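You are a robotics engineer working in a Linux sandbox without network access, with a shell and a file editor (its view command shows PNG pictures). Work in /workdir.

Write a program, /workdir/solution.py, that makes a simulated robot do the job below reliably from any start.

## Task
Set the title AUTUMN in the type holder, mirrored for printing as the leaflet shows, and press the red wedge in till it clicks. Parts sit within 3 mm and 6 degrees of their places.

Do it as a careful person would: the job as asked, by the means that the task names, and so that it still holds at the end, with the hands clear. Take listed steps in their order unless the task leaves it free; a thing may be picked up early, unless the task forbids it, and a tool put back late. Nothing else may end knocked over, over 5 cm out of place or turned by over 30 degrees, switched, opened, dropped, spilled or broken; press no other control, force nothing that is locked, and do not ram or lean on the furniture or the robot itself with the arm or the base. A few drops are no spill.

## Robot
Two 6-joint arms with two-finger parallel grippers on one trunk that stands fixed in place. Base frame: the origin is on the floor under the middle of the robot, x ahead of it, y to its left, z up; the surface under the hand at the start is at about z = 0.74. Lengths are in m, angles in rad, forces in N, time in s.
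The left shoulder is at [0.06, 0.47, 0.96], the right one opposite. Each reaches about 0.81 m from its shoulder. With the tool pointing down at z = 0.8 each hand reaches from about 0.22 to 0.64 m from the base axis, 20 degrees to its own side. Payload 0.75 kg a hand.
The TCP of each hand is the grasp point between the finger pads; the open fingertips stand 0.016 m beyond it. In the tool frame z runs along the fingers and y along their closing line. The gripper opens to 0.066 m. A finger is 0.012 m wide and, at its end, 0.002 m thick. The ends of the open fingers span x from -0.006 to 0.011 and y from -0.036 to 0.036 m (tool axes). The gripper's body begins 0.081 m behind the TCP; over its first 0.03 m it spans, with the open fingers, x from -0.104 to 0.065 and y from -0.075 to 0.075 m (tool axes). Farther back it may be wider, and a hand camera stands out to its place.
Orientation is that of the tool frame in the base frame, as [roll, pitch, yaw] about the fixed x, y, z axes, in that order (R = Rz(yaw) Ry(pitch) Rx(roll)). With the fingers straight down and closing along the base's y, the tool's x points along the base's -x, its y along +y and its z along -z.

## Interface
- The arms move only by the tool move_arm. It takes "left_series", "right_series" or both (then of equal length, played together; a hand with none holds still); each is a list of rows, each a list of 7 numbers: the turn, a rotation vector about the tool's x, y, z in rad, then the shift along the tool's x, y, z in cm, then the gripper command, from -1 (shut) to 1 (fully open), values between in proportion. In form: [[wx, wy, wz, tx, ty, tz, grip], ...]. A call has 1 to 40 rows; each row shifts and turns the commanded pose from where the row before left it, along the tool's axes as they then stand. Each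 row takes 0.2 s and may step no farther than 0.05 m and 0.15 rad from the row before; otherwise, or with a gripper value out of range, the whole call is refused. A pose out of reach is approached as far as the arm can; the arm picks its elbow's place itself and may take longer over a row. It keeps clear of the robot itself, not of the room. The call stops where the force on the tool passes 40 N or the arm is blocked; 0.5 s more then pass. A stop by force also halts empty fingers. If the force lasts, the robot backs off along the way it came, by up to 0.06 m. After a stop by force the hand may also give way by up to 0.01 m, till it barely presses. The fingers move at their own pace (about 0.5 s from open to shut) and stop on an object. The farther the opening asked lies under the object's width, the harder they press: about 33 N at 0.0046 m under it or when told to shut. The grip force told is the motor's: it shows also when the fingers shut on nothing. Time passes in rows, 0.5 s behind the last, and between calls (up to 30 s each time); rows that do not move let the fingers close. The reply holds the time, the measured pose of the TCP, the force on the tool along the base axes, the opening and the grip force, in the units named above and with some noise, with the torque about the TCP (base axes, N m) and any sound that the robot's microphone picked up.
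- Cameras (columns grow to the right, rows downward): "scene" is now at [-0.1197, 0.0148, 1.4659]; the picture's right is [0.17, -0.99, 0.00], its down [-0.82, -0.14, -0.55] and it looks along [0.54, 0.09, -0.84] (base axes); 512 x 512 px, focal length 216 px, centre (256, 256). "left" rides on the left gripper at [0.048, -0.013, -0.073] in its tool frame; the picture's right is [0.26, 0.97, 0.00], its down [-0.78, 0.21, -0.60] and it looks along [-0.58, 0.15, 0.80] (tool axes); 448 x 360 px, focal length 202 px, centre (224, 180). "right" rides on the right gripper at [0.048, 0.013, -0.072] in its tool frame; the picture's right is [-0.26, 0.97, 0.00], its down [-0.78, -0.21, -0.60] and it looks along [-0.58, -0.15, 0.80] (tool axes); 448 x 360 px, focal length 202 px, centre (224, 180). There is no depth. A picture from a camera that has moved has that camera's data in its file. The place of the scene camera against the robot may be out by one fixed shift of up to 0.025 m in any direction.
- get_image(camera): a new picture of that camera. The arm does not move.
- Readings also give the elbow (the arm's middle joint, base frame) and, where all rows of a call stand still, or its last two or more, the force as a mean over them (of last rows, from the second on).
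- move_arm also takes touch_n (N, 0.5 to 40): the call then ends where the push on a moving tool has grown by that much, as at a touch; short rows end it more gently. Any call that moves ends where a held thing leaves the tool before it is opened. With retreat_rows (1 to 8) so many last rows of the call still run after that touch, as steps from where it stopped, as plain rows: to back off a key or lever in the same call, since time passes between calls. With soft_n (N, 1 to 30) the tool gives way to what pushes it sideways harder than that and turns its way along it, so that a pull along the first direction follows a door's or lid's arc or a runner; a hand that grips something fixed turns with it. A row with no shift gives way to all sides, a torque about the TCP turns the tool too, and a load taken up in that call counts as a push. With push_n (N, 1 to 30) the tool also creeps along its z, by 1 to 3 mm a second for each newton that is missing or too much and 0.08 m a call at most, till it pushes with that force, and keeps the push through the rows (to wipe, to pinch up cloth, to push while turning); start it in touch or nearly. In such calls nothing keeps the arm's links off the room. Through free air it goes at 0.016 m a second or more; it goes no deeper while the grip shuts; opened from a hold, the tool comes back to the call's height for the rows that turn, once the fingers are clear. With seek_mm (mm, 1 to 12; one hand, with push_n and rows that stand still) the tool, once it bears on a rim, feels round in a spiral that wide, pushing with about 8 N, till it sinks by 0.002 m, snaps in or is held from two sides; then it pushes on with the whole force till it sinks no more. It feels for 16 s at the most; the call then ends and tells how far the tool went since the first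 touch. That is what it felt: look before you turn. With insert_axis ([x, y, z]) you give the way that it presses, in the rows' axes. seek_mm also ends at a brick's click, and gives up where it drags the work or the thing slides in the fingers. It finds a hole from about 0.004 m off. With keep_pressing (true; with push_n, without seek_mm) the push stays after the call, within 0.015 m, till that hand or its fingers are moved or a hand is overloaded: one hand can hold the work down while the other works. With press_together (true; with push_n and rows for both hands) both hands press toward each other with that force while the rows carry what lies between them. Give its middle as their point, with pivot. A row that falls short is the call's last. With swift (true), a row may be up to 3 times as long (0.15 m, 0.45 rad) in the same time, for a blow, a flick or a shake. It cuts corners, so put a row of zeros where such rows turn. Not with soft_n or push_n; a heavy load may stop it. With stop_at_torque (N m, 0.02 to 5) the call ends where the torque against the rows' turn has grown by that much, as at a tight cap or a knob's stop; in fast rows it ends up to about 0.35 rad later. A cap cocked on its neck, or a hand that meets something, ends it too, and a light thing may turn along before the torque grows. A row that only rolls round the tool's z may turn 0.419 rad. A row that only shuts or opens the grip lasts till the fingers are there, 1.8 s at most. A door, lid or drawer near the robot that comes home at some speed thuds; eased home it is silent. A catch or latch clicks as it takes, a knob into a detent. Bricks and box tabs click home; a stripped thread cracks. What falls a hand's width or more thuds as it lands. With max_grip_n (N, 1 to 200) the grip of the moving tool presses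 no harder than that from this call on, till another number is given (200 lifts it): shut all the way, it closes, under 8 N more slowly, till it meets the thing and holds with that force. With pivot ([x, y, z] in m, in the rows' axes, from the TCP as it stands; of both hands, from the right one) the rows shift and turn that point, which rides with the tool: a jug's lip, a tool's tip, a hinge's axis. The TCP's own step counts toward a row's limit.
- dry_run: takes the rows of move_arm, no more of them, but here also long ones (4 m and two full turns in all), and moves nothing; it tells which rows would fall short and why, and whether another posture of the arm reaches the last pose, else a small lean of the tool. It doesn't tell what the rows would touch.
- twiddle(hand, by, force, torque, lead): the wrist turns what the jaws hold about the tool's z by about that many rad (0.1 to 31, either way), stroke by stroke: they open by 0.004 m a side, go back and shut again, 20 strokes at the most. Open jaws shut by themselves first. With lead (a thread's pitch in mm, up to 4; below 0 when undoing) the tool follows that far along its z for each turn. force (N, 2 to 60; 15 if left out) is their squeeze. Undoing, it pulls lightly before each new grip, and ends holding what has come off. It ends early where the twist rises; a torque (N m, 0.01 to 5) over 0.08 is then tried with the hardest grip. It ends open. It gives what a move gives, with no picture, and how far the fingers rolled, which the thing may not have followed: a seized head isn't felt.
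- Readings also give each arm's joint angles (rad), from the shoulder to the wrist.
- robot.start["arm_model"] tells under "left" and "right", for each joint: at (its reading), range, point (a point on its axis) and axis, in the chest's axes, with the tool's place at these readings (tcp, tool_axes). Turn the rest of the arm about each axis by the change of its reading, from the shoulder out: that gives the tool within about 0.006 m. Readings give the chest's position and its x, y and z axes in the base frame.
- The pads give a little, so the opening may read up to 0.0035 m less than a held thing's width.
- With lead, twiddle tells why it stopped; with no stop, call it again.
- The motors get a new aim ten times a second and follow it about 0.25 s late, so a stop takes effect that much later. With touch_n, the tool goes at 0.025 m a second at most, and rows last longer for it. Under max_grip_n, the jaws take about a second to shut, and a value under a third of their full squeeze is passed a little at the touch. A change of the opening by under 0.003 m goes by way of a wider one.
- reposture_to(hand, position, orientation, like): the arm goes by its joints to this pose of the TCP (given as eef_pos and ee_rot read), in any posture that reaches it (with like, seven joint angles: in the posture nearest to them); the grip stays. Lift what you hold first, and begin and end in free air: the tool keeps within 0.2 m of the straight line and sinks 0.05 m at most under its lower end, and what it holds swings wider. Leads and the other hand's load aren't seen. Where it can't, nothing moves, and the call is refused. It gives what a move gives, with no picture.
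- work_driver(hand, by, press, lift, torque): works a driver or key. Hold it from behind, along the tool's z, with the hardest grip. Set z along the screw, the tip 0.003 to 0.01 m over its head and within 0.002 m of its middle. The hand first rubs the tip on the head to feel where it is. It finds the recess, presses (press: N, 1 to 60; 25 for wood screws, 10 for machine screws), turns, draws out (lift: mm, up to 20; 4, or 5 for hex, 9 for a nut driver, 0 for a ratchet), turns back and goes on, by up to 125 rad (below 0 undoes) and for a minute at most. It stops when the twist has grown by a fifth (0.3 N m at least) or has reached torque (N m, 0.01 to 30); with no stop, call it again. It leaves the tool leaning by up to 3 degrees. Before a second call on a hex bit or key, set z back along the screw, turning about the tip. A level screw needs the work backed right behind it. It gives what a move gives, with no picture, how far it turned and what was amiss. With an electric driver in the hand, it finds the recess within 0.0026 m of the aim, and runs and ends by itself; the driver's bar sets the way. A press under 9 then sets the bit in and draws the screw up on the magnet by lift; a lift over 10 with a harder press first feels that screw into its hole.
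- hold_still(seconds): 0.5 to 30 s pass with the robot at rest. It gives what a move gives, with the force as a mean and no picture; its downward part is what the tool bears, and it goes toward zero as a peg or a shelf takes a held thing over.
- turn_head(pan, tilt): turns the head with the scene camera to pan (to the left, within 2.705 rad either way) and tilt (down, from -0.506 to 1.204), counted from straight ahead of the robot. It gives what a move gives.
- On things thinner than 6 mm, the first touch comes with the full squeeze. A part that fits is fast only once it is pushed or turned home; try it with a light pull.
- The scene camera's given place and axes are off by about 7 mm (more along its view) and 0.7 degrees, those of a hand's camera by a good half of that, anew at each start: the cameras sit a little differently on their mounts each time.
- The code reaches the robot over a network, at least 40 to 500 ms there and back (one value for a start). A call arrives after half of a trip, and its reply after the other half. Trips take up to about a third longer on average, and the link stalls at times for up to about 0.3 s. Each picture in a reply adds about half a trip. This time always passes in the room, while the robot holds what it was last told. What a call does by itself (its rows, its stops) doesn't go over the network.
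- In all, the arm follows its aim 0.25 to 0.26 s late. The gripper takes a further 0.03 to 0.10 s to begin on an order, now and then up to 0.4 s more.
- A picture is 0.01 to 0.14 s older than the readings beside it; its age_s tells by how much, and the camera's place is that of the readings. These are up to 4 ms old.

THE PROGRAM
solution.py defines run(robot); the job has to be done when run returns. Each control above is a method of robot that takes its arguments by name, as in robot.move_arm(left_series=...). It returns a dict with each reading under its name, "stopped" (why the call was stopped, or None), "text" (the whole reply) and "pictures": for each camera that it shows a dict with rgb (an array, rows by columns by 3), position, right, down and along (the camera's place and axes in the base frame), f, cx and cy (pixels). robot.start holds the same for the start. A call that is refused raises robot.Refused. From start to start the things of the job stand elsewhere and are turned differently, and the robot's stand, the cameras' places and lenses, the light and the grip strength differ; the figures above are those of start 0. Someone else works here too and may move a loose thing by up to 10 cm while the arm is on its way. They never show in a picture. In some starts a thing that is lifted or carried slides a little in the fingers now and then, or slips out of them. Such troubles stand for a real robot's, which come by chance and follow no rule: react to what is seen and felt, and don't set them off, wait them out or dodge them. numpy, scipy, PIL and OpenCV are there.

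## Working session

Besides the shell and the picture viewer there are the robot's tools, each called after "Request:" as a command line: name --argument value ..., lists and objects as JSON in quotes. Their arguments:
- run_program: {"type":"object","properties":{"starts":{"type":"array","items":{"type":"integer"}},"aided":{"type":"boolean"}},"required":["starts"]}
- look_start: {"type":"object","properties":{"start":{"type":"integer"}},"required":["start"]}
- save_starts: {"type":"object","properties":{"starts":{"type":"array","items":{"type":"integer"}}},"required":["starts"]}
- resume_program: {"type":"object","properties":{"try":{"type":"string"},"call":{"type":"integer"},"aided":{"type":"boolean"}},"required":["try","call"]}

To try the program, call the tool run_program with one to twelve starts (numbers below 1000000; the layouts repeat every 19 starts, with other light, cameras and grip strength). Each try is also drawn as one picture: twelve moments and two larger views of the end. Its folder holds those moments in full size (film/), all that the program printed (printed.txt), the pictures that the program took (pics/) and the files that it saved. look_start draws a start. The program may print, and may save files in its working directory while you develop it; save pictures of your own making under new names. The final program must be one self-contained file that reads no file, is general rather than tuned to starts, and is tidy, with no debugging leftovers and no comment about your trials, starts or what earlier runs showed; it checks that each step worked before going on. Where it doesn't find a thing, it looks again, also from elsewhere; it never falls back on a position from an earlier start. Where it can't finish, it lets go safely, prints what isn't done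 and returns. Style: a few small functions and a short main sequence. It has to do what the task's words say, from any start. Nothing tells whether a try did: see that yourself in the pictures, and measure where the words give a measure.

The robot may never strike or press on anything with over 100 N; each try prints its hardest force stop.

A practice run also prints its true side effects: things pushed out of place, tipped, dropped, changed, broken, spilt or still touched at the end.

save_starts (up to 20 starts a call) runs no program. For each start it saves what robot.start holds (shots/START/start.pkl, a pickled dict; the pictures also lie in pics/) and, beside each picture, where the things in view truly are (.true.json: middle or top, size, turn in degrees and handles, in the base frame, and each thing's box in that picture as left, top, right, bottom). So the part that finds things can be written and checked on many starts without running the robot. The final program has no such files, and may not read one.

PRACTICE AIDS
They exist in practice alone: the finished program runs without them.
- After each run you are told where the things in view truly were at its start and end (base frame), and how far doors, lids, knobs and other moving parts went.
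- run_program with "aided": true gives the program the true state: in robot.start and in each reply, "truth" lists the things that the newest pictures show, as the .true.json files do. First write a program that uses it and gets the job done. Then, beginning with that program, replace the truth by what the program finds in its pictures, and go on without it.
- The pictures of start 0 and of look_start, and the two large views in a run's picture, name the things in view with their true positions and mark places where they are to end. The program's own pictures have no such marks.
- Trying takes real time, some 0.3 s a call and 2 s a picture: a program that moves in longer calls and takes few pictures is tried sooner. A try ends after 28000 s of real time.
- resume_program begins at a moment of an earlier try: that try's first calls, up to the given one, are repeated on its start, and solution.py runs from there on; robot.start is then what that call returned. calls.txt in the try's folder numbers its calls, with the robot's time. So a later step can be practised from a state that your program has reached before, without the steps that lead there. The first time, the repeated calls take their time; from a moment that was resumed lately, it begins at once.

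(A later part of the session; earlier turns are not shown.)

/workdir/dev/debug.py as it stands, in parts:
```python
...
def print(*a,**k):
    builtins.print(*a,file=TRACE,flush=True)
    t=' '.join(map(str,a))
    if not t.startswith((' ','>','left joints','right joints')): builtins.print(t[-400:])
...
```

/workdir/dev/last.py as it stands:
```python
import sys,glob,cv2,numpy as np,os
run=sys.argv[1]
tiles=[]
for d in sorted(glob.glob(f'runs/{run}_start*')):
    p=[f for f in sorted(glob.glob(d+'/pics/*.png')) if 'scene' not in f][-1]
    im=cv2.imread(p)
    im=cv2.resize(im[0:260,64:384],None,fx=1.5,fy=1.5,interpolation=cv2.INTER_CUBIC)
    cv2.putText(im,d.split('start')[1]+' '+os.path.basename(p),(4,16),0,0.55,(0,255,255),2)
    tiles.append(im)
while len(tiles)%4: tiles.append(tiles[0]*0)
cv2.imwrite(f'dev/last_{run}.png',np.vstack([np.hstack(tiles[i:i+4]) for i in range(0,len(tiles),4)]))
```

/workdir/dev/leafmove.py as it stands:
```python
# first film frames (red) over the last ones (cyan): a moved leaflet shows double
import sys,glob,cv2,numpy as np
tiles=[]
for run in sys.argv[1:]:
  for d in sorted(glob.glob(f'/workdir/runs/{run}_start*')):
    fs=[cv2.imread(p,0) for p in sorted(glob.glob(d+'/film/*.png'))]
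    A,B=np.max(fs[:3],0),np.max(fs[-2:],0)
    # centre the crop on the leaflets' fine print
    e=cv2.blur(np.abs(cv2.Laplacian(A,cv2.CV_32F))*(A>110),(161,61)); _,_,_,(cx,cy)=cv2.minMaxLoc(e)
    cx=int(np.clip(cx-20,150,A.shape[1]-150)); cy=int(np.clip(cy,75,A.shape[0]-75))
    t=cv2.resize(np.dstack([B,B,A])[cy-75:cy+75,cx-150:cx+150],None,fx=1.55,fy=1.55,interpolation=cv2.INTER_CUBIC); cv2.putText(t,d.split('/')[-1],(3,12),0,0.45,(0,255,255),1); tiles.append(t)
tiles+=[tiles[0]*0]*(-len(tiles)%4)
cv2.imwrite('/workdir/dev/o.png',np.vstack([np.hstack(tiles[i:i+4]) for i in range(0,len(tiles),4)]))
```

Request:
run_program --starts '[921352,502815,818259,603742,152716,649536,862874,972173,261513,512797,625901,119826]'

```text
start 921352: the program ran to its end; ended at 551 s after 304 calls; force stops 0; side effects: none; picture: runs/041_start921352/film.png
truly, at the start (base frame, m): type holder middle [0.488, 0.013, 0.753], turned -92.0 degrees; letter-a type block middle [0.46, 0.254, 0.752], turned -73.0 degrees; letter-u type block middle [0.373, -0.184, 0.752], turned 81.0 degrees; letter-t type block middle [0.295, 0.18, 0.752], turned 128.0 degrees; letter-u type block middle [0.41, -0.06, 0.752], turned -99.0 degrees; letter-m type block middle [0.47, 0.167, 0.752], turned 31.0 degrees; letter-n type block middle [0.401, 0.257, 0.752], turned -11.0 degrees; locking wedge middle [0.32, -0.064, 0.75], turned 62.0 degrees; letter-v type block middle [0.381, 0.095, 0.752], turned -95.0 degrees; letter-w type block middle [0.326, 0.033, 0.752], turned -86.0 degrees; stove pillar middle [0.346, -0.281, 0.773], turned -90.0 degrees; stove pillar middle [0.346, -0.327, 0.773], turned -90.0 degrees; type leaflet middle [0.638, 0.063, 0.873], turned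 -91.0 degrees; stove pillar middle [0.346, -0.373, 0.773], turned -90.0 degrees; pillar rack middle [0.346, -0.35, 0.746], turned -90.0 degrees; tealight middle [0.486, -0.325, 0.747], turned -90.0 degrees
truly, at the end (base frame, m): type holder middle [0.488, 0.013, 0.753], turned -92.0 degrees; letter-a type block middle [0.485, -0.058, 0.766], turned -92.0 degrees; letter-u type block middle [0.487, 0.01, 0.766], turned -92.0 degrees; letter-t type block middle [0.487, -0.012, 0.766], turned -92.0 degrees; letter-u type block middle [0.486, -0.034, 0.766], turned -92.0 degrees; letter-m type block middle [0.488, 0.037, 0.766], turned -92.0 degrees; letter-n type block middle [0.489, 0.067, 0.766], turned -92.0 degrees; locking wedge middle [0.49, 0.088, 0.764], turned 89.0 degrees; seal handle middle [0.346, -0.419, 0.777], turned -90.0 degrees; stove pillar middle [0.346, -0.373, 0.773], turned -90.0 degrees; stove pillar middle [0.346, -0.327, 0.773], turned -90.0 degrees; stove pillar middle [0.346, -0.281, 0.773], turned -90.0 degrees; pillar rack middle [0.346, -0.35, 0.746], turned -90.0 degrees; square seal head middle [0.361, -0.5, 0.75], turned -78.0 degrees; tealight middle [0.486, -0.325, 0.747], turned -90.0 degrees; sealing set board middle [0.466, -0.475, 0.747], turned -90.0 degrees
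AUTUMN is set and the wedge has clicked in.

start 502815: the program ran to its end; ended at 623 s after 322 calls; force stops 0; side effects: none; picture: runs/041_start502815/film.png
truly, at the start (base frame, m): type holder middle [0.491, -0.002, 0.753], turned -89.0 degrees; letter-a type block middle [0.404, 0.05, 0.752], turned 38.0 degrees; letter-u type block middle [0.381, -0.09, 0.752], turned -141.0 degrees; letter-t type block middle [0.453, -0.237, 0.752], turned 122.0 degrees; letter-u type block middle [0.298, -0.205, 0.752], turned 173.0 degrees; letter-m type block middle [0.381, -0.281, 0.752], turned -113.0 degrees; letter-n type block middle [0.33, 0.12, 0.752], turned -85.0 degrees; locking wedge middle [0.313, 0.054, 0.75], turned -152.0 degrees; stove pillar middle [0.346, -0.381, 0.773], turned -90.0 degrees; stove pillar middle [0.346, -0.427, 0.773], turned -90.0 degrees; letter-w type block middle [0.326, -0.067, 0.752], turned -86.0 degrees; letter-v type block middle [0.381, -0.005, 0.752], turned -95.0 degrees; stove pillar middle [0.346, -0.473, 0.773], turned -90.0 degrees; pillar rack middle [0.346, -0.45, 0.746], turned -90.0 degrees; tealight middle [0.486, -0.425, 0.747], turned -90.0 degrees; seal handle middle [0.346, -0.519, 0.777], turned -90.0 degrees
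truly, at the end (base frame, m): type holder middle [0.491, -0.002, 0.753], turned -89.0 degrees; letter-a type block middle [0.492, -0.073, 0.766], turned -89.0 degrees; letter-u type block middle [0.491, -0.005, 0.766], turned -89.0 degrees; letter-t type block middle [0.491, -0.027, 0.766], turned -89.0 degrees; letter-u type block middle [0.492, -0.049, 0.766], turned -89.0 degrees; letter-m type block middle [0.491, 0.023, 0.766], turned -89.0 degrees; letter-n type block middle [0.49, 0.052, 0.766], turned -89.0 degrees; locking wedge middle [0.49, 0.073, 0.764], turned -89.0 degrees; stove pillar middle [0.346, -0.381, 0.773], turned -90.0 degrees; stove pillar middle [0.346, -0.427, 0.773], turned -90.0 degrees; stove pillar middle [0.346, -0.473, 0.773], turned -90.0 degrees; pillar rack middle [0.346, -0.45, 0.746], turned -90.0 degrees; seal handle middle [0.346, -0.519, 0.777], turned -90.0 degrees; tealight middle [0.486, -0.425, 0.747], turned -90.0 degrees; square seal head middle [0.361, -0.6, 0.75], turned -78.0 degrees; door lever middle [0.606, 0.411, 1.021], turned to -0.0 degrees (shut 0.0, open 40.0)
truly, parts that move: door lever turns from 0 (shut) to 40 (open) degrees: -0 at the start, -0 to -0 on the way, -0 at the end
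AUTUMN is set and the wedge has clicked in.

start 818259: the program ran to its end; ended at 677 s after 347 calls; force stops 0; side effects: none; picture: runs/041_start818259/film.png
truly, at the start (base frame, m): type holder middle [0.523, 0.05, 0.753], turned -91.0 degrees; letter-a type block middle [0.428, 0.189, 0.752], turned -151.0 degrees; letter-u type block middle [0.489, -0.244, 0.752], turned -170.0 degrees; letter-t type block middle [0.493, -0.092, 0.752], turned 85.0 degrees; letter-u type block middle [0.378, 0.127, 0.752], turned 122.0 degrees; letter-m type block middle [0.461, -0.145, 0.752], turned 72.0 degrees; letter-n type block middle [0.359, 0.05, 0.752], turned 85.0 degrees; locking wedge middle [0.547, -0.09, 0.75], turned -103.0 degrees; letter-w type block middle [0.376, -0.017, 0.752], turned -86.0 degrees; letter-v type block middle [0.431, 0.045, 0.752], turned -95.0 degrees; stove pillar middle [0.396, -0.331, 0.773], turned -90.0 degrees; stove pillar middle [0.396, -0.377, 0.773], turned -90.0 degrees; pillar rack middle [0.396, -0.4, 0.746], turned -90.0 degrees; stove pillar middle [0.396, -0.423, 0.773], turned -90.0 degrees; tealight middle [0.536, -0.375, 0.747], turned -90.0 degrees; seal handle middle [0.396, -0.469, 0.777], turned -90.0 degrees
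truly, at the end (base frame, m): type holder middle [0.523, 0.05, 0.753], turned -91.0 degrees; letter-a type block middle [0.521, -0.02, 0.766], turned -91.0 degrees; letter-u type block middle [0.523, 0.048, 0.766], turned -91.0 degrees; letter-t type block middle [0.523, 0.026, 0.766], turned -91.0 degrees; letter-u type block middle [0.522, 0.004, 0.766], turned -91.0 degrees; letter-m type block middle [0.523, 0.075, 0.766], turned -91.0 degrees; letter-n type block middle [0.523, 0.104, 0.766], turned -92.0 degrees; locking wedge middle [0.524, 0.126, 0.764], turned 89.0 degrees; stove pillar middle [0.396, -0.377, 0.773], turned -90.0 degrees; stove pillar middle [0.396, -0.331, 0.773], turned -90.0 degrees; stove pillar middle [0.396, -0.423, 0.773], turned -90.0 degrees; seal handle middle [0.396, -0.469, 0.777], turned -90.0 degrees; pillar rack middle [0.396, -0.4, 0.746], turned -90.0 degrees; tealight middle [0.536, -0.375, 0.747], turned -90.0 degrees; sealing set board middle [0.516, -0.525, 0.747], turned -90.0 degrees; melting spoon middle [0.376, -0.664, 0.748], turned -90.0 degrees
truly, parts that move: door lever turns from 0 (shut) to 40 (open) degrees: -0 at the start, -0 to -0 on the way, -0 at the end
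AUTUMN is set and the wedge has clicked in.

start 603742: the program ran to its end; ended at 752 s after 364 calls; force stops 0; side effects: none; picture: runs/041_start603742/film.png
truly, at the start (base frame, m): type holder middle [0.539, -0.045, 0.753], turned -94.0 degrees; letter-a type block middle [0.452, 0.051, 0.752], turned -21.0 degrees; letter-u type block middle [0.447, -0.057, 0.752], turned -85.0 degrees; letter-t type block middle [0.553, -0.239, 0.752], turned 165.0 degrees; letter-u type block middle [0.513, 0.151, 0.752], turned -163.0 degrees; letter-m type block middle [0.377, -0.125, 0.752], turned -133.0 degrees; letter-n type block middle [0.36, 0.065, 0.752], turned 128.0 degrees; locking wedge middle [0.489, -0.18, 0.75], turned -127.0 degrees; letter-w type block middle [0.376, -0.067, 0.752], turned -86.0 degrees; letter-v type block middle [0.431, -0.005, 0.752], turned -95.0 degrees; stove pillar middle [0.396, -0.381, 0.773], turned -90.0 degrees; door lever middle [0.656, 0.411, 1.021], turned to -0.0 degrees (shut 0.0, open 40.0); stove pillar middle [0.396, -0.427, 0.773], turned -90.0 degrees; type leaflet middle [0.695, -0.079, 0.873], turned -91.0 degrees; pillar rack middle [0.396, -0.45, 0.746], turned -90.0 degrees; stove pillar middle [0.396, -0.473, 0.773], turned -90.0 degrees
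truly, at the end (base frame, m): type holder middle [0.539, -0.045, 0.753], turned -94.0 degrees; letter-a type block middle [0.534, -0.115, 0.766], turned -94.0 degrees; letter-u type block middle [0.536, -0.092, 0.766], turned -94.0 degrees; letter-t type block middle [0.537, -0.07, 0.766], turned -94.0 degrees; letter-u type block middle [0.539, -0.048, 0.766], turned -94.0 degrees; letter-m type block middle [0.541, -0.02, 0.766], turned -93.0 degrees; letter-n type block middle [0.542, 0.009, 0.766], turned -93.0 degrees; locking wedge middle [0.544, 0.03, 0.764], turned 86.0 degrees; stove pillar middle [0.396, -0.381, 0.773], turned -90.0 degrees; stove pillar middle [0.396, -0.427, 0.773], turned -90.0 degrees; stove pillar middle [0.396, -0.473, 0.773], turned -90.0 degrees; pillar rack middle [0.396, -0.45, 0.746], turned -90.0 degrees; seal handle middle [0.396, -0.519, 0.777], turned -90.0 degrees; tealight middle [0.536, -0.425, 0.747], turned -90.0 degrees; square seal head middle [0.411, -0.6, 0.75], turned -78.0 degrees; letter-w type block middle [0.376, -0.067, 0.752], turned -86.0 degrees
truly, parts that move: door lever turns from 0 (shut) to 40 (open) degrees: -0 at the start, -0 to -0 on the way, -0 at the end
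AUTUMN is set and the wedge has clicked in.

start 152716: the program ran to its end; ended at 511 s after 281 calls; force stops 0; side effects: none; picture: runs/041_start152716/film.png
truly, at the start (base frame, m): type holder middle [0.475, -0.003, 0.753], turned 72.0 degrees; letter-a type block middle [0.325, 0.179, 0.752], turned 103.0 degrees; letter-u type block middle [0.449, -0.168, 0.752], turned 151.0 degrees; letter-t type block middle [0.364, 0.126, 0.752], turned 51.0 degrees; letter-u type block middle [0.315, 0.072, 0.752], turned 121.0 degrees; letter-m type block middle [0.45, -0.257, 0.752], turned 23.0 degrees; letter-n type block middle [0.43, 0.139, 0.752], turned 165.0 degrees; locking wedge middle [0.363, -0.167, 0.75], turned 161.0 degrees; door lever middle [0.606, 0.411, 1.021], turned to -0.0 degrees (shut 0.0, open 40.0); letter-w type block middle [0.326, -0.067, 0.752], turned -86.0 degrees; letter-v type block middle [0.381, -0.005, 0.752], turned -95.0 degrees; stove pillar middle [0.346, -0.381, 0.773], turned -90.0 degrees; type leaflet middle [0.645, -0.045, 0.873], turned -90.0 degrees; stove pillar middle [0.346, -0.427, 0.773], turned -90.0 degrees; pillar rack middle [0.346, -0.45, 0.746], turned -90.0 degrees; stove pillar middle [0.346, -0.473, 0.773], turned -90.0 degrees
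truly, at the end (base frame, m): type holder middle [0.475, -0.003, 0.753], turned 72.0 degrees; letter-a type block middle [0.497, 0.064, 0.766], turned 72.0 degrees; letter-u type block middle [0.476, -0.001, 0.766], turned 72.0 degrees; letter-t type block middle [0.483, 0.02, 0.766], turned 72.0 degrees; letter-u type block middle [0.489, 0.041, 0.766], turned 72.0 degrees; letter-m type block middle [0.467, -0.026, 0.766], turned 72.0 degrees; letter-n type block middle [0.458, -0.054, 0.766], turned 72.0 degrees; stove pillar middle [0.346, -0.381, 0.773], turned -90.0 degrees; stove pillar middle [0.346, -0.427, 0.773], turned -90.0 degrees; stove pillar middle [0.346, -0.473, 0.773], turned -90.0 degrees; pillar rack middle [0.346, -0.45, 0.746], turned -90.0 degrees; seal handle middle [0.346, -0.519, 0.777], turned -90.0 degrees; tealight middle [0.486, -0.425, 0.747], turned -90.0 degrees; square seal head middle [0.361, -0.6, 0.75], turned -78.0 degrees; door lever middle [0.606, 0.411, 1.021], turned to -0.0 degrees (shut 0.0, open 40.0); letter-w type block middle [0.326, -0.067, 0.752], turned -86.0 degrees
truly, parts that move: door lever turns from 0 (shut) to 40 (open) degrees: -0 at the start, -0 to -0 on the way, -0 at the end
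AUTUMN is set and the wedge has clicked in.

start 649536: the program ran to its end; ended at 3929 s after 2171 calls; force stops 0; side effects: none; picture: runs/041_start649536/film.png
truly, at the start (base frame, m): type holder middle [0.534, -0.026, 0.753], turned -95.0 degrees; letter-a type block middle [0.504, 0.122, 0.752], turned -136.0 degrees; letter-u type block middle [0.342, -0.11, 0.752], turned -156.0 degrees; letter-t type block middle [0.502, -0.275, 0.752], turned -94.0 degrees; letter-u type block middle [0.416, 0.146, 0.752], turned -80.0 degrees; letter-m type block middle [0.416, -0.191, 0.752], turned 70.0 degrees; letter-n type block middle [0.41, -0.115, 0.752], turned -139.0 degrees; locking wedge middle [0.48, 0.177, 0.75], turned 81.0 degrees; letter-v type block middle [0.431, 0.045, 0.752], turned -95.0 degrees; letter-w type block middle [0.376, -0.017, 0.752], turned -86.0 degrees; stove pillar middle [0.396, -0.331, 0.773], turned -90.0 degrees; stove pillar middle [0.396, -0.377, 0.773], turned -90.0 degrees; stove pillar middle [0.396, -0.423, 0.773], turned -90.0 degrees; pillar rack middle [0.396, -0.4, 0.746], turned -90.0 degrees; type leaflet middle [0.695, 0.005, 0.873], turned -90.0 degrees; seal handle middle [0.396, -0.469, 0.777], turned -90.0 degrees
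truly, at the end (base frame, m): type holder middle [0.534, -0.035, 0.753], turned -95.0 degrees; letter-a type block middle [0.527, -0.105, 0.766], turned -95.0 degrees; letter-u type block middle [0.529, -0.081, 0.766], turned -95.0 degrees; letter-t type block middle [0.532, -0.059, 0.766], turned -95.0 degrees; letter-u type block middle [0.534, -0.037, 0.766], turned -95.0 degrees; letter-m type block middle [0.536, -0.01, 0.766], turned -95.0 degrees; letter-n type block middle [0.547, 0.018, 0.772], turned -95.0 degrees; locking wedge middle [0.541, 0.041, 0.764], turned 84.0 degrees; stove pillar middle [0.396, -0.377, 0.773], turned -90.0 degrees; stove pillar middle [0.396, -0.331, 0.773], turned -90.0 degrees; stove pillar middle [0.396, -0.423, 0.773], turned -90.0 degrees; seal handle middle [0.396, -0.469, 0.777], turned -90.0 degrees; pillar rack middle [0.396, -0.4, 0.746], turned -90.0 degrees; tealight middle [0.536, -0.375, 0.747], turned -90.0 degrees; sealing set board middle [0.516, -0.525, 0.747], turned -90.0 degrees; melting spoon middle [0.376, -0.664, 0.748], turned -90.0 degrees
Setback: the A isn't where it was.
Not done: the row doesn't show as seated.

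start 862874: the program ran to its end; ended at 542 s after 302 calls; force stops 0; side effects: none; picture: runs/041_start862874/film.png
truly, at the start (base frame, m): type holder middle [0.479, -0.117, 0.753], turned -99.0 degrees; letter-a type block middle [0.294, 0.111, 0.752], turned -6.0 degrees; letter-u type block middle [0.33, -0.254, 0.752], turned -68.0 degrees; letter-t type block middle [0.392, 0.037, 0.752], turned 29.0 degrees; letter-u type block middle [0.462, 0.084, 0.752], turned 126.0 degrees; letter-m type block middle [0.436, -0.313, 0.752], turned 16.0 degrees; letter-n type block middle [0.343, 0.03, 0.752], turned 1.0 degrees; locking wedge middle [0.42, 0.117, 0.75], turned -174.0 degrees; letter-w type block middle [0.326, -0.117, 0.752], turned -86.0 degrees; stove pillar middle [0.346, -0.431, 0.773], turned -90.0 degrees; type leaflet middle [0.645, -0.095, 0.873], turned -90.0 degrees; letter-v type block middle [0.381, -0.055, 0.752], turned -95.0 degrees; stove pillar middle [0.346, -0.477, 0.773], turned -90.0 degrees; tealight middle [0.486, -0.475, 0.747], turned -90.0 degrees; stove pillar middle [0.346, -0.523, 0.773], turned -90.0 degrees; pillar rack middle [0.346, -0.5, 0.746], turned -90.0 degrees
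truly, at the end (base frame, m): type holder middle [0.479, -0.117, 0.753], turned -99.0 degrees; letter-a type block middle [0.468, -0.187, 0.766], turned -99.0 degrees; letter-u type block middle [0.472, -0.163, 0.766], turned -99.0 degrees; letter-t type block middle [0.476, -0.141, 0.766], turned -99.0 degrees; letter-u type block middle [0.479, -0.12, 0.766], turned -99.0 degrees; letter-m type block middle [0.483, -0.093, 0.766], turned -99.0 degrees; letter-n type block middle [0.487, -0.064, 0.766], turned -99.0 degrees; locking wedge middle [0.491, -0.042, 0.764], turned 81.0 degrees; stove pillar middle [0.346, -0.431, 0.773], turned -90.0 degrees; stove pillar middle [0.346, -0.477, 0.773], turned -90.0 degrees; stove pillar middle [0.346, -0.523, 0.773], turned -90.0 degrees; pillar rack middle [0.346, -0.5, 0.746], turned -90.0 degrees; seal handle middle [0.346, -0.569, 0.777], turned -90.0 degrees; tealight middle [0.486, -0.475, 0.747], turned -90.0 degrees; letter-w type block middle [0.326, -0.117, 0.752], turned -86.0 degrees; door lever middle [0.606, 0.361, 1.021], turned to -0.0 degrees (shut 0.0, open 40.0)
truly, parts that move: door turns from 0 (shut) to 100 (open) degrees: 0 at the start, 0 to 0 on the way, 0 at the end; door lever turns from 0 (shut) to 40 (open) degrees: -0 at the start, -0 to -0 on the way, -0 at the end
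AUTUMN is set and the wedge has clicked in.

start 972173: the program ran to its end; ended at 659 s after 340 calls; force stops 0; side effects: none; picture: runs/041_start972173/film.png
truly, at the start (base frame, m): type holder middle [0.494, -0.007, 0.753], turned -90.0 degrees; letter-a type block middle [0.45, 0.27, 0.752], turned 141.0 degrees; letter-u type block middle [0.356, -0.21, 0.752], turned -26.0 degrees; letter-t type block middle [0.354, -0.146, 0.752], turned -127.0 degrees; letter-u type block middle [0.322, -0.03, 0.752], turned -39.0 degrees; letter-m type block middle [0.486, -0.167, 0.752], turned -175.0 degrees; letter-n type block middle [0.474, 0.183, 0.752], turned 28.0 degrees; locking wedge middle [0.312, 0.091, 0.75], turned 79.0 degrees; stove pillar middle [0.346, -0.281, 0.773], turned -90.0 degrees; stove pillar middle [0.346, -0.327, 0.773], turned -90.0 degrees; stove pillar middle [0.346, -0.373, 0.773], turned -90.0 degrees; pillar rack middle [0.346, -0.35, 0.746], turned -90.0 degrees; tealight middle [0.486, -0.325, 0.747], turned -90.0 degrees; letter-w type block middle [0.326, 0.033, 0.752], turned -86.0 degrees; seal handle middle [0.346, -0.419, 0.777], turned -90.0 degrees; letter-v type block middle [0.381, 0.095, 0.752], turned -95.0 degrees
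truly, at the end (base frame, m): type holder middle [0.495, -0.007, 0.753], turned -90.0 degrees; letter-a type block middle [0.494, -0.077, 0.766], turned -90.0 degrees; letter-u type block middle [0.495, -0.009, 0.766], turned -90.0 degrees; letter-t type block middle [0.495, -0.031, 0.766], turned -90.0 degrees; letter-u type block middle [0.494, -0.053, 0.766], turned -90.0 degrees; letter-m type block middle [0.495, 0.018, 0.766], turned -90.0 degrees; letter-n type block middle [0.494, 0.048, 0.766], turned -91.0 degrees; locking wedge middle [0.495, 0.069, 0.764], turned -91.0 degrees; seal handle middle [0.346, -0.419, 0.777], turned -90.0 degrees; stove pillar middle [0.346, -0.373, 0.773], turned -90.0 degrees; stove pillar middle [0.346, -0.327, 0.773], turned -90.0 degrees; stove pillar middle [0.346, -0.281, 0.773], turned -90.0 degrees; pillar rack middle [0.346, -0.35, 0.746], turned -90.0 degrees; square seal head middle [0.361, -0.5, 0.75], turned -78.0 degrees; tealight middle [0.486, -0.325, 0.747], turned -90.0 degrees; sealing set board middle [0.466, -0.475, 0.747], turned -90.0 degrees
truly, parts that move: door lever turns from 0 (shut) to 40 (open) degrees: -0 at the start, -0 to -0 on the way, -0 at the end
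AUTUMN is set and the wedge has clicked in.

start 261513: the program ran to its end; ended at 679 s after 327 calls; force stops 0; side effects: none; picture: runs/041_start261513/film.png
truly, at the start (base frame, m): type holder middle [0.507, 0.046, 0.753], turned -82.0 degrees; letter-a type block middle [0.51, -0.112, 0.752], turned -8.0 degrees; letter-u type block middle [0.546, -0.202, 0.752], turned -31.0 degrees; letter-t type block middle [0.399, 0.177, 0.752], turned 147.0 degrees; letter-u type block middle [0.411, -0.082, 0.752], turned -78.0 degrees; letter-m type block middle [0.436, -0.218, 0.752], turned 48.0 degrees; letter-n type block middle [0.53, 0.197, 0.752], turned -7.0 degrees; locking wedge middle [0.352, 0.058, 0.75], turned 64.0 degrees; letter-v type block middle [0.431, 0.045, 0.752], turned -95.0 degrees; letter-w type block middle [0.376, -0.017, 0.752], turned -86.0 degrees; stove pillar middle [0.396, -0.331, 0.773], turned -90.0 degrees; stove pillar middle [0.396, -0.377, 0.773], turned -90.0 degrees; type leaflet middle [0.692, -0.009, 0.873], turned -88.0 degrees
truly, at the end (base frame, m): type holder middle [0.507, 0.046, 0.753], turned -82.0 degrees; letter-a type block middle [0.517, -0.024, 0.766], turned -82.0 degrees; letter-u type block middle [0.508, 0.044, 0.766], turned -82.0 degrees; letter-t type block middle [0.511, 0.022, 0.766], turned -82.0 degrees; letter-u type block middle [0.514, 0.0, 0.766], turned -82.0 degrees; letter-m type block middle [0.504, 0.07, 0.766], turned -82.0 degrees; letter-n type block middle [0.5, 0.099, 0.766], turned -82.0 degrees; locking wedge middle [0.497, 0.121, 0.764], turned -82.0 degrees; stove pillar middle [0.396, -0.377, 0.773], turned -90.0 degrees; stove pillar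 middle [0.396, -0.331, 0.773], turned -90.0 degrees; stove pillar middle [0.396, -0.423, 0.773], turned -90.0 degrees; seal handle middle [0.396, -0.469, 0.777], turned -90.0 degrees; pillar rack middle [0.396, -0.4, 0.746], turned -90.0 degrees; square seal head middle [0.411, -0.55, 0.75], turned -78.0 degrees; tealight middle [0.536, -0.375, 0.747], turned -90.0 degrees; sealing set board middle [0.516, -0.525, 0.747], turned -90.0 degrees
Setback: the A isn't where it was.
AUTUMN is set and the wedge has clicked in.

start 512797: the program ran to its end; ended at 577 s after 277 calls; force stops 0; side effects: none; picture: runs/041_start512797/film.png
truly, at the start (base frame, m): type holder middle [0.444, 0.094, 0.753], turned -88.0 degrees; letter-a type block middle [0.341, 0.198, 0.752], turned 145.0 degrees; letter-u type block middle [0.329, 0.0, 0.752], turned 155.0 degrees; letter-t type block middle [0.424, -0.118, 0.752], turned 152.0 degrees; letter-u type block middle [0.499, 0.29, 0.752], turned 112.0 degrees; letter-m type block middle [0.351, -0.097, 0.752], turned 115.0 degrees; letter-n type block middle [0.37, 0.252, 0.752], turned 33.0 degrees; locking wedge middle [0.43, 0.243, 0.75], turned -152.0 degrees; letter-w type block middle [0.326, 0.083, 0.752], turned -86.0 degrees; letter-v type block middle [0.381, 0.145, 0.752], turned -95.0 degrees; stove pillar middle [0.346, -0.231, 0.773], turned -90.0 degrees; stove pillar middle [0.346, -0.277, 0.773], turned -90.0 degrees; type leaflet middle [0.627, 0.046, 0.873], turned -90.0 degrees; door lever middle [0.606, 0.561, 1.021], turned to -0.0 degrees (shut 0.0, open 40.0); pillar rack middle [0.346, -0.3, 0.746], turned -90.0 degrees; stove pillar middle [0.346, -0.323, 0.773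], turned -90.0 degrees
truly, at the end (base frame, m): type holder middle [0.444, 0.094, 0.753], turned -88.0 degrees; letter-a type block middle [0.447, 0.023, 0.766], turned -88.0 degrees; letter-u type block middle [0.446, 0.047, 0.766], turned -88.0 degrees; letter-t type block middle [0.445, 0.069, 0.766], turned -88.0 degrees; letter-u type block middle [0.444, 0.091, 0.766], turned -88.0 degrees; letter-m type block middle [0.443, 0.118, 0.766], turned -87.0 degrees; letter-n type block middle [0.442, 0.149, 0.766], turned -87.0 degrees; locking wedge middle [0.441, 0.17, 0.764], turned 93.0 degrees; seal handle middle [0.346, -0.369, 0.777], turned -90.0 degrees; stove pillar middle [0.346, -0.323, 0.773], turned -90.0 degrees; stove pillar middle [0.346, -0.277, 0.773], turned -90.0 degrees; pillar rack middle [0.346, -0.3, 0.746], turned -90.0 degrees; stove pillar middle [0.346, -0.231, 0.773], turned -90.0 degrees; square seal head middle [0.361, -0.45, 0.75], turned -78.0 degrees; melting spoon middle [0.326, -0.564, 0.748], turned -90.0 degrees; sealing set board middle [0.466, -0.425, 0.747], turned -90.0 degrees
truly, parts that move: door lever turns from 0 (shut) to 40 (open) degrees: -0 at the start, -0 to -0 on the way, -0 at the end
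AUTUMN is set and the wedge has clicked in.

start 625901: the program ran to its end; ended at 625 s after 318 calls; force stops 0; side effects: none; picture: runs/041_start625901/film.png
truly, at the start (base frame, m): type holder middle [0.481, -0.049, 0.753], turned -86.0 degrees; letter-a type block middle [0.381, -0.097, 0.752], turned -151.0 degrees; letter-u type block middle [0.5, -0.186, 0.752], turned 62.0 degrees; letter-t type block middle [0.387, -0.197, 0.752], turned 38.0 degrees; letter-u type block middle [0.372, 0.047, 0.752], turned 77.0 degrees; letter-m type block middle [0.302, -0.183, 0.752], turned 33.0 degrees; letter-n type block middle [0.341, 0.11, 0.752], turned -32.0 degrees; locking wedge middle [0.41, 0.169, 0.75], turned 99.0 degrees; letter-w type block middle [0.326, -0.067, 0.752], turned -86.0 degrees; letter-v type block middle [0.381, -0.005, 0.752], turned -95.0 degrees; stove pillar middle [0.346, -0.381, 0.773], turned -90.0 degrees; type leaflet middle [0.644, -0.055, 0.873], turned -88.0 degrees; stove pillar middle [0.346, -0.427, 0.773], turned -90.0 degrees; tealight middle [0.486, -0.425, 0.747], turned -90.0 degrees; pillar rack middle [0.346, -0.45, 0.746], turned -90.0 degrees; stove pillar middle [0.346, -0.473, 0.773], turned -90.0 degrees
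truly, at the end (base frame, m): type holder middle [0.481, -0.049, 0.753], turned -86.0 degrees; letter-a type block middle [0.486, -0.119, 0.766], turned -86.0 degrees; letter-u type block middle [0.485, -0.095, 0.766], turned -86.0 degrees; letter-t type block middle [0.483, -0.073, 0.766], turned -86.0 degrees; letter-u type block middle [0.482, -0.051, 0.766], turned -86.0 degrees; letter-m type block middle [0.48, -0.024, 0.766], turned -86.0 degrees; letter-n type block middle [0.478, 0.005, 0.766], turned -86.0 degrees; locking wedge middle [0.476, 0.027, 0.764], turned -87.0 degrees; stove pillar middle [0.346, -0.381, 0.773], turned -90.0 degrees; stove pillar middle [0.346, -0.427, 0.773], turned -90.0 degrees; stove pillar middle [0.346, -0.473, 0.773], turned -90.0 degrees; pillar rack middle [0.346, -0.45, 0.746], turned -90.0 degrees; seal handle middle [0.346, -0.519, 0.777], turned -90.0 degrees; tealight middle [0.486, -0.425, 0.747], turned -90.0 degrees; square seal head middle [0.361, -0.6, 0.75], turned -78.0 degrees; door lever middle [0.606, 0.411, 1.021], turned to -0.0 degrees (shut 0.0, open 40.0)
truly, parts that move: door lever turns from 0 (shut) to 40 (open) degrees: -0 at the start, -0 to -0 on the way, -0 at the end
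AUTUMN is set and the wedge has clicked in.

start 119826: the program ran to its end; ended at 576 s after 305 calls; force stops 0; side effects: none; picture: runs/041_start119826/film.png
truly, at the start (base frame, m): type holder middle [0.48, 0.098, 0.753], turned -95.0 degrees; letter-a type block middle [0.324, 0.2, 0.752], turned 65.0 degrees; letter-u type block middle [0.303, -0.101, 0.752], turned -32.0 degrees; letter-t type block middle [0.402, 0.01, 0.752], turned -142.0 degrees; letter-u type block middle [0.435, -0.223, 0.752], turned -16.0 degrees; letter-m type block middle [0.449, -0.158, 0.752], turned 115.0 degrees; letter-n type block middle [0.455, 0.246, 0.752], turned 82.0 degrees; locking wedge middle [0.336, 0.278, 0.75], turned 147.0 degrees; letter-w type block middle [0.326, 0.033, 0.752], turned -86.0 degrees; stove pillar middle [0.346, -0.281, 0.773], turned -90.0 degrees; stove pillar middle [0.346, -0.327, 0.773], turned -90.0 degrees; letter-v type block middle [0.381, 0.095, 0.752], turned -95.0 degrees; stove pillar middle [0.346, -0.373, 0.773], turned -90.0 degrees; pillar rack middle [0.346, -0.35, 0.746], turned -90.0 degrees; tealight middle [0.486, -0.325, 0.747], turned -90.0 degrees; seal handle middle [0.346, -0.419, 0.777], turned -90.0 degrees
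truly, at the end (base frame, m): type holder middle [0.48, 0.098, 0.753], turned -95.0 degrees; letter-a type block middle [0.474, 0.028, 0.766], turned -95.0 degrees; letter-u type block middle [0.476, 0.052, 0.766], turned -95.0 degrees; letter-t type block middle [0.478, 0.074, 0.766], turned -95.0 degrees; letter-u type block middle [0.48, 0.095, 0.766], turned -95.0 degrees; letter-m type block middle [0.482, 0.122, 0.766], turned -95.0 degrees; letter-n type block middle [0.485, 0.152, 0.766], turned -95.0 degrees; seal handle middle [0.346, -0.419, 0.777], turned -90.0 degrees; stove pillar middle [0.346, -0.373, 0.773], turned -90.0 degrees; stove pillar middle [0.346, -0.327, 0.773], turned -90.0 degrees; stove pillar middle [0.346, -0.281, 0.773], turned -90.0 degrees; pillar rack middle [0.346, -0.35, 0.746], turned -90.0 degrees; square seal head middle [0.361, -0.5, 0.75], turned -78.0 degrees; tealight middle [0.486, -0.325, 0.747], turned -90.0 degrees; sealing set board middle [0.466, -0.475, 0.747], turned -90.0 degrees; melting spoon middle [0.326, -0.614, 0.748], turned -90.0 degrees
truly, parts that move: door lever turns from 0 (shut) to 40 (open) degrees: -0 at the start, -0 to -0 on the way, -0 at the end
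AUTUMN is set and the wedge has clicked in.
```

```bash
cd /workdir; python dev/last.py 041; python dev/leafmove.py 041; cp dev/o.png dev/leaf041.png; d=runs/041_start649536; ls $d/pics/*.png | wc -l; head -c 600 $d/calls.txt; echo; grep -n -i "snap\|pop\|heard" $d/calls.txt | head; python - <<'E'
import glob,cv2,numpy as np,os
fs=[f for f in sorted(glob.glob('/workdir/runs/041_start649536/pics/*.png'),key=lambda f:int(os.path.basename(f).split('_')[0])) if 'scene' not in f]
print(len(fs),[os.path.basename(f)[:-4] for f in fs[60:110]])
T=[]
for f in fs[66:96]:
    im=cv2.imread(f)[0:260,64:384].copy(); cv2.putText(im,os.path.basename(f)[:-4],(3,14),0,0.5,(0,255,255),1); T.append(im)
cv2.imwrite('/workdir/dev/o.png',np.vstack([np.hstack(T[i:i+6]) for i in range(0,30,6)]))
E
```

```text
256
1 5.0 s move_arm
2 8.1 s move_arm
3 8.2 s get_image
4 10.5 s move_arm
5 10.6 s get_image
6 13.2 s move_arm
7 13.3 s get_image
8 18.0 s move_arm
9 18.1 s get_image
10 24.6 s move_arm
11 29.1 s move_arm
12 29.2 s get_image
13 31.6 s move_arm
14 31.7 s get_image
15 34.2 s move_arm
16 34.4 s get_image
17 39.1 s move_arm
18 39.2 s get_image
19 63.5 s move_arm
20 72.1 s move_arm
21 72.2 s get_image
22 74.7 s move_arm
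23 76.5 s move_arm
24 76.6 s get_image
25 78.5 s move_arm
26 79.7 s move_arm
27 80.7 s move_arm
28 84.8 s move_arm
29 84.9 s get_image
30 88.1 s move_arm
31 89.5 s move_arm
32 90.5 s mo
255 ['272_right', '274_right', '280_right', '282_right', '285_right', '289_right', '297_left', '299_left', '303_left', '308_left', '315_left', '318_left', '327_right', '331_left', '334_left', '337_left', '341_left', '343_left', '347_left', '359_left', '367_left', '377_left', '387_right', '391_left', '395_left', '407_left', '409_left', '432_left', '435_left', '437_left', '457_left', '459_left', '482_left', '484_left', '508_left', '511_left', '514_left', '539_left', '542_left', '544_left', '572_left', '574_left', '597_left', '600_left', '602_left', '628_left', '631_left', '634_left', '661_left', '664_left']
```

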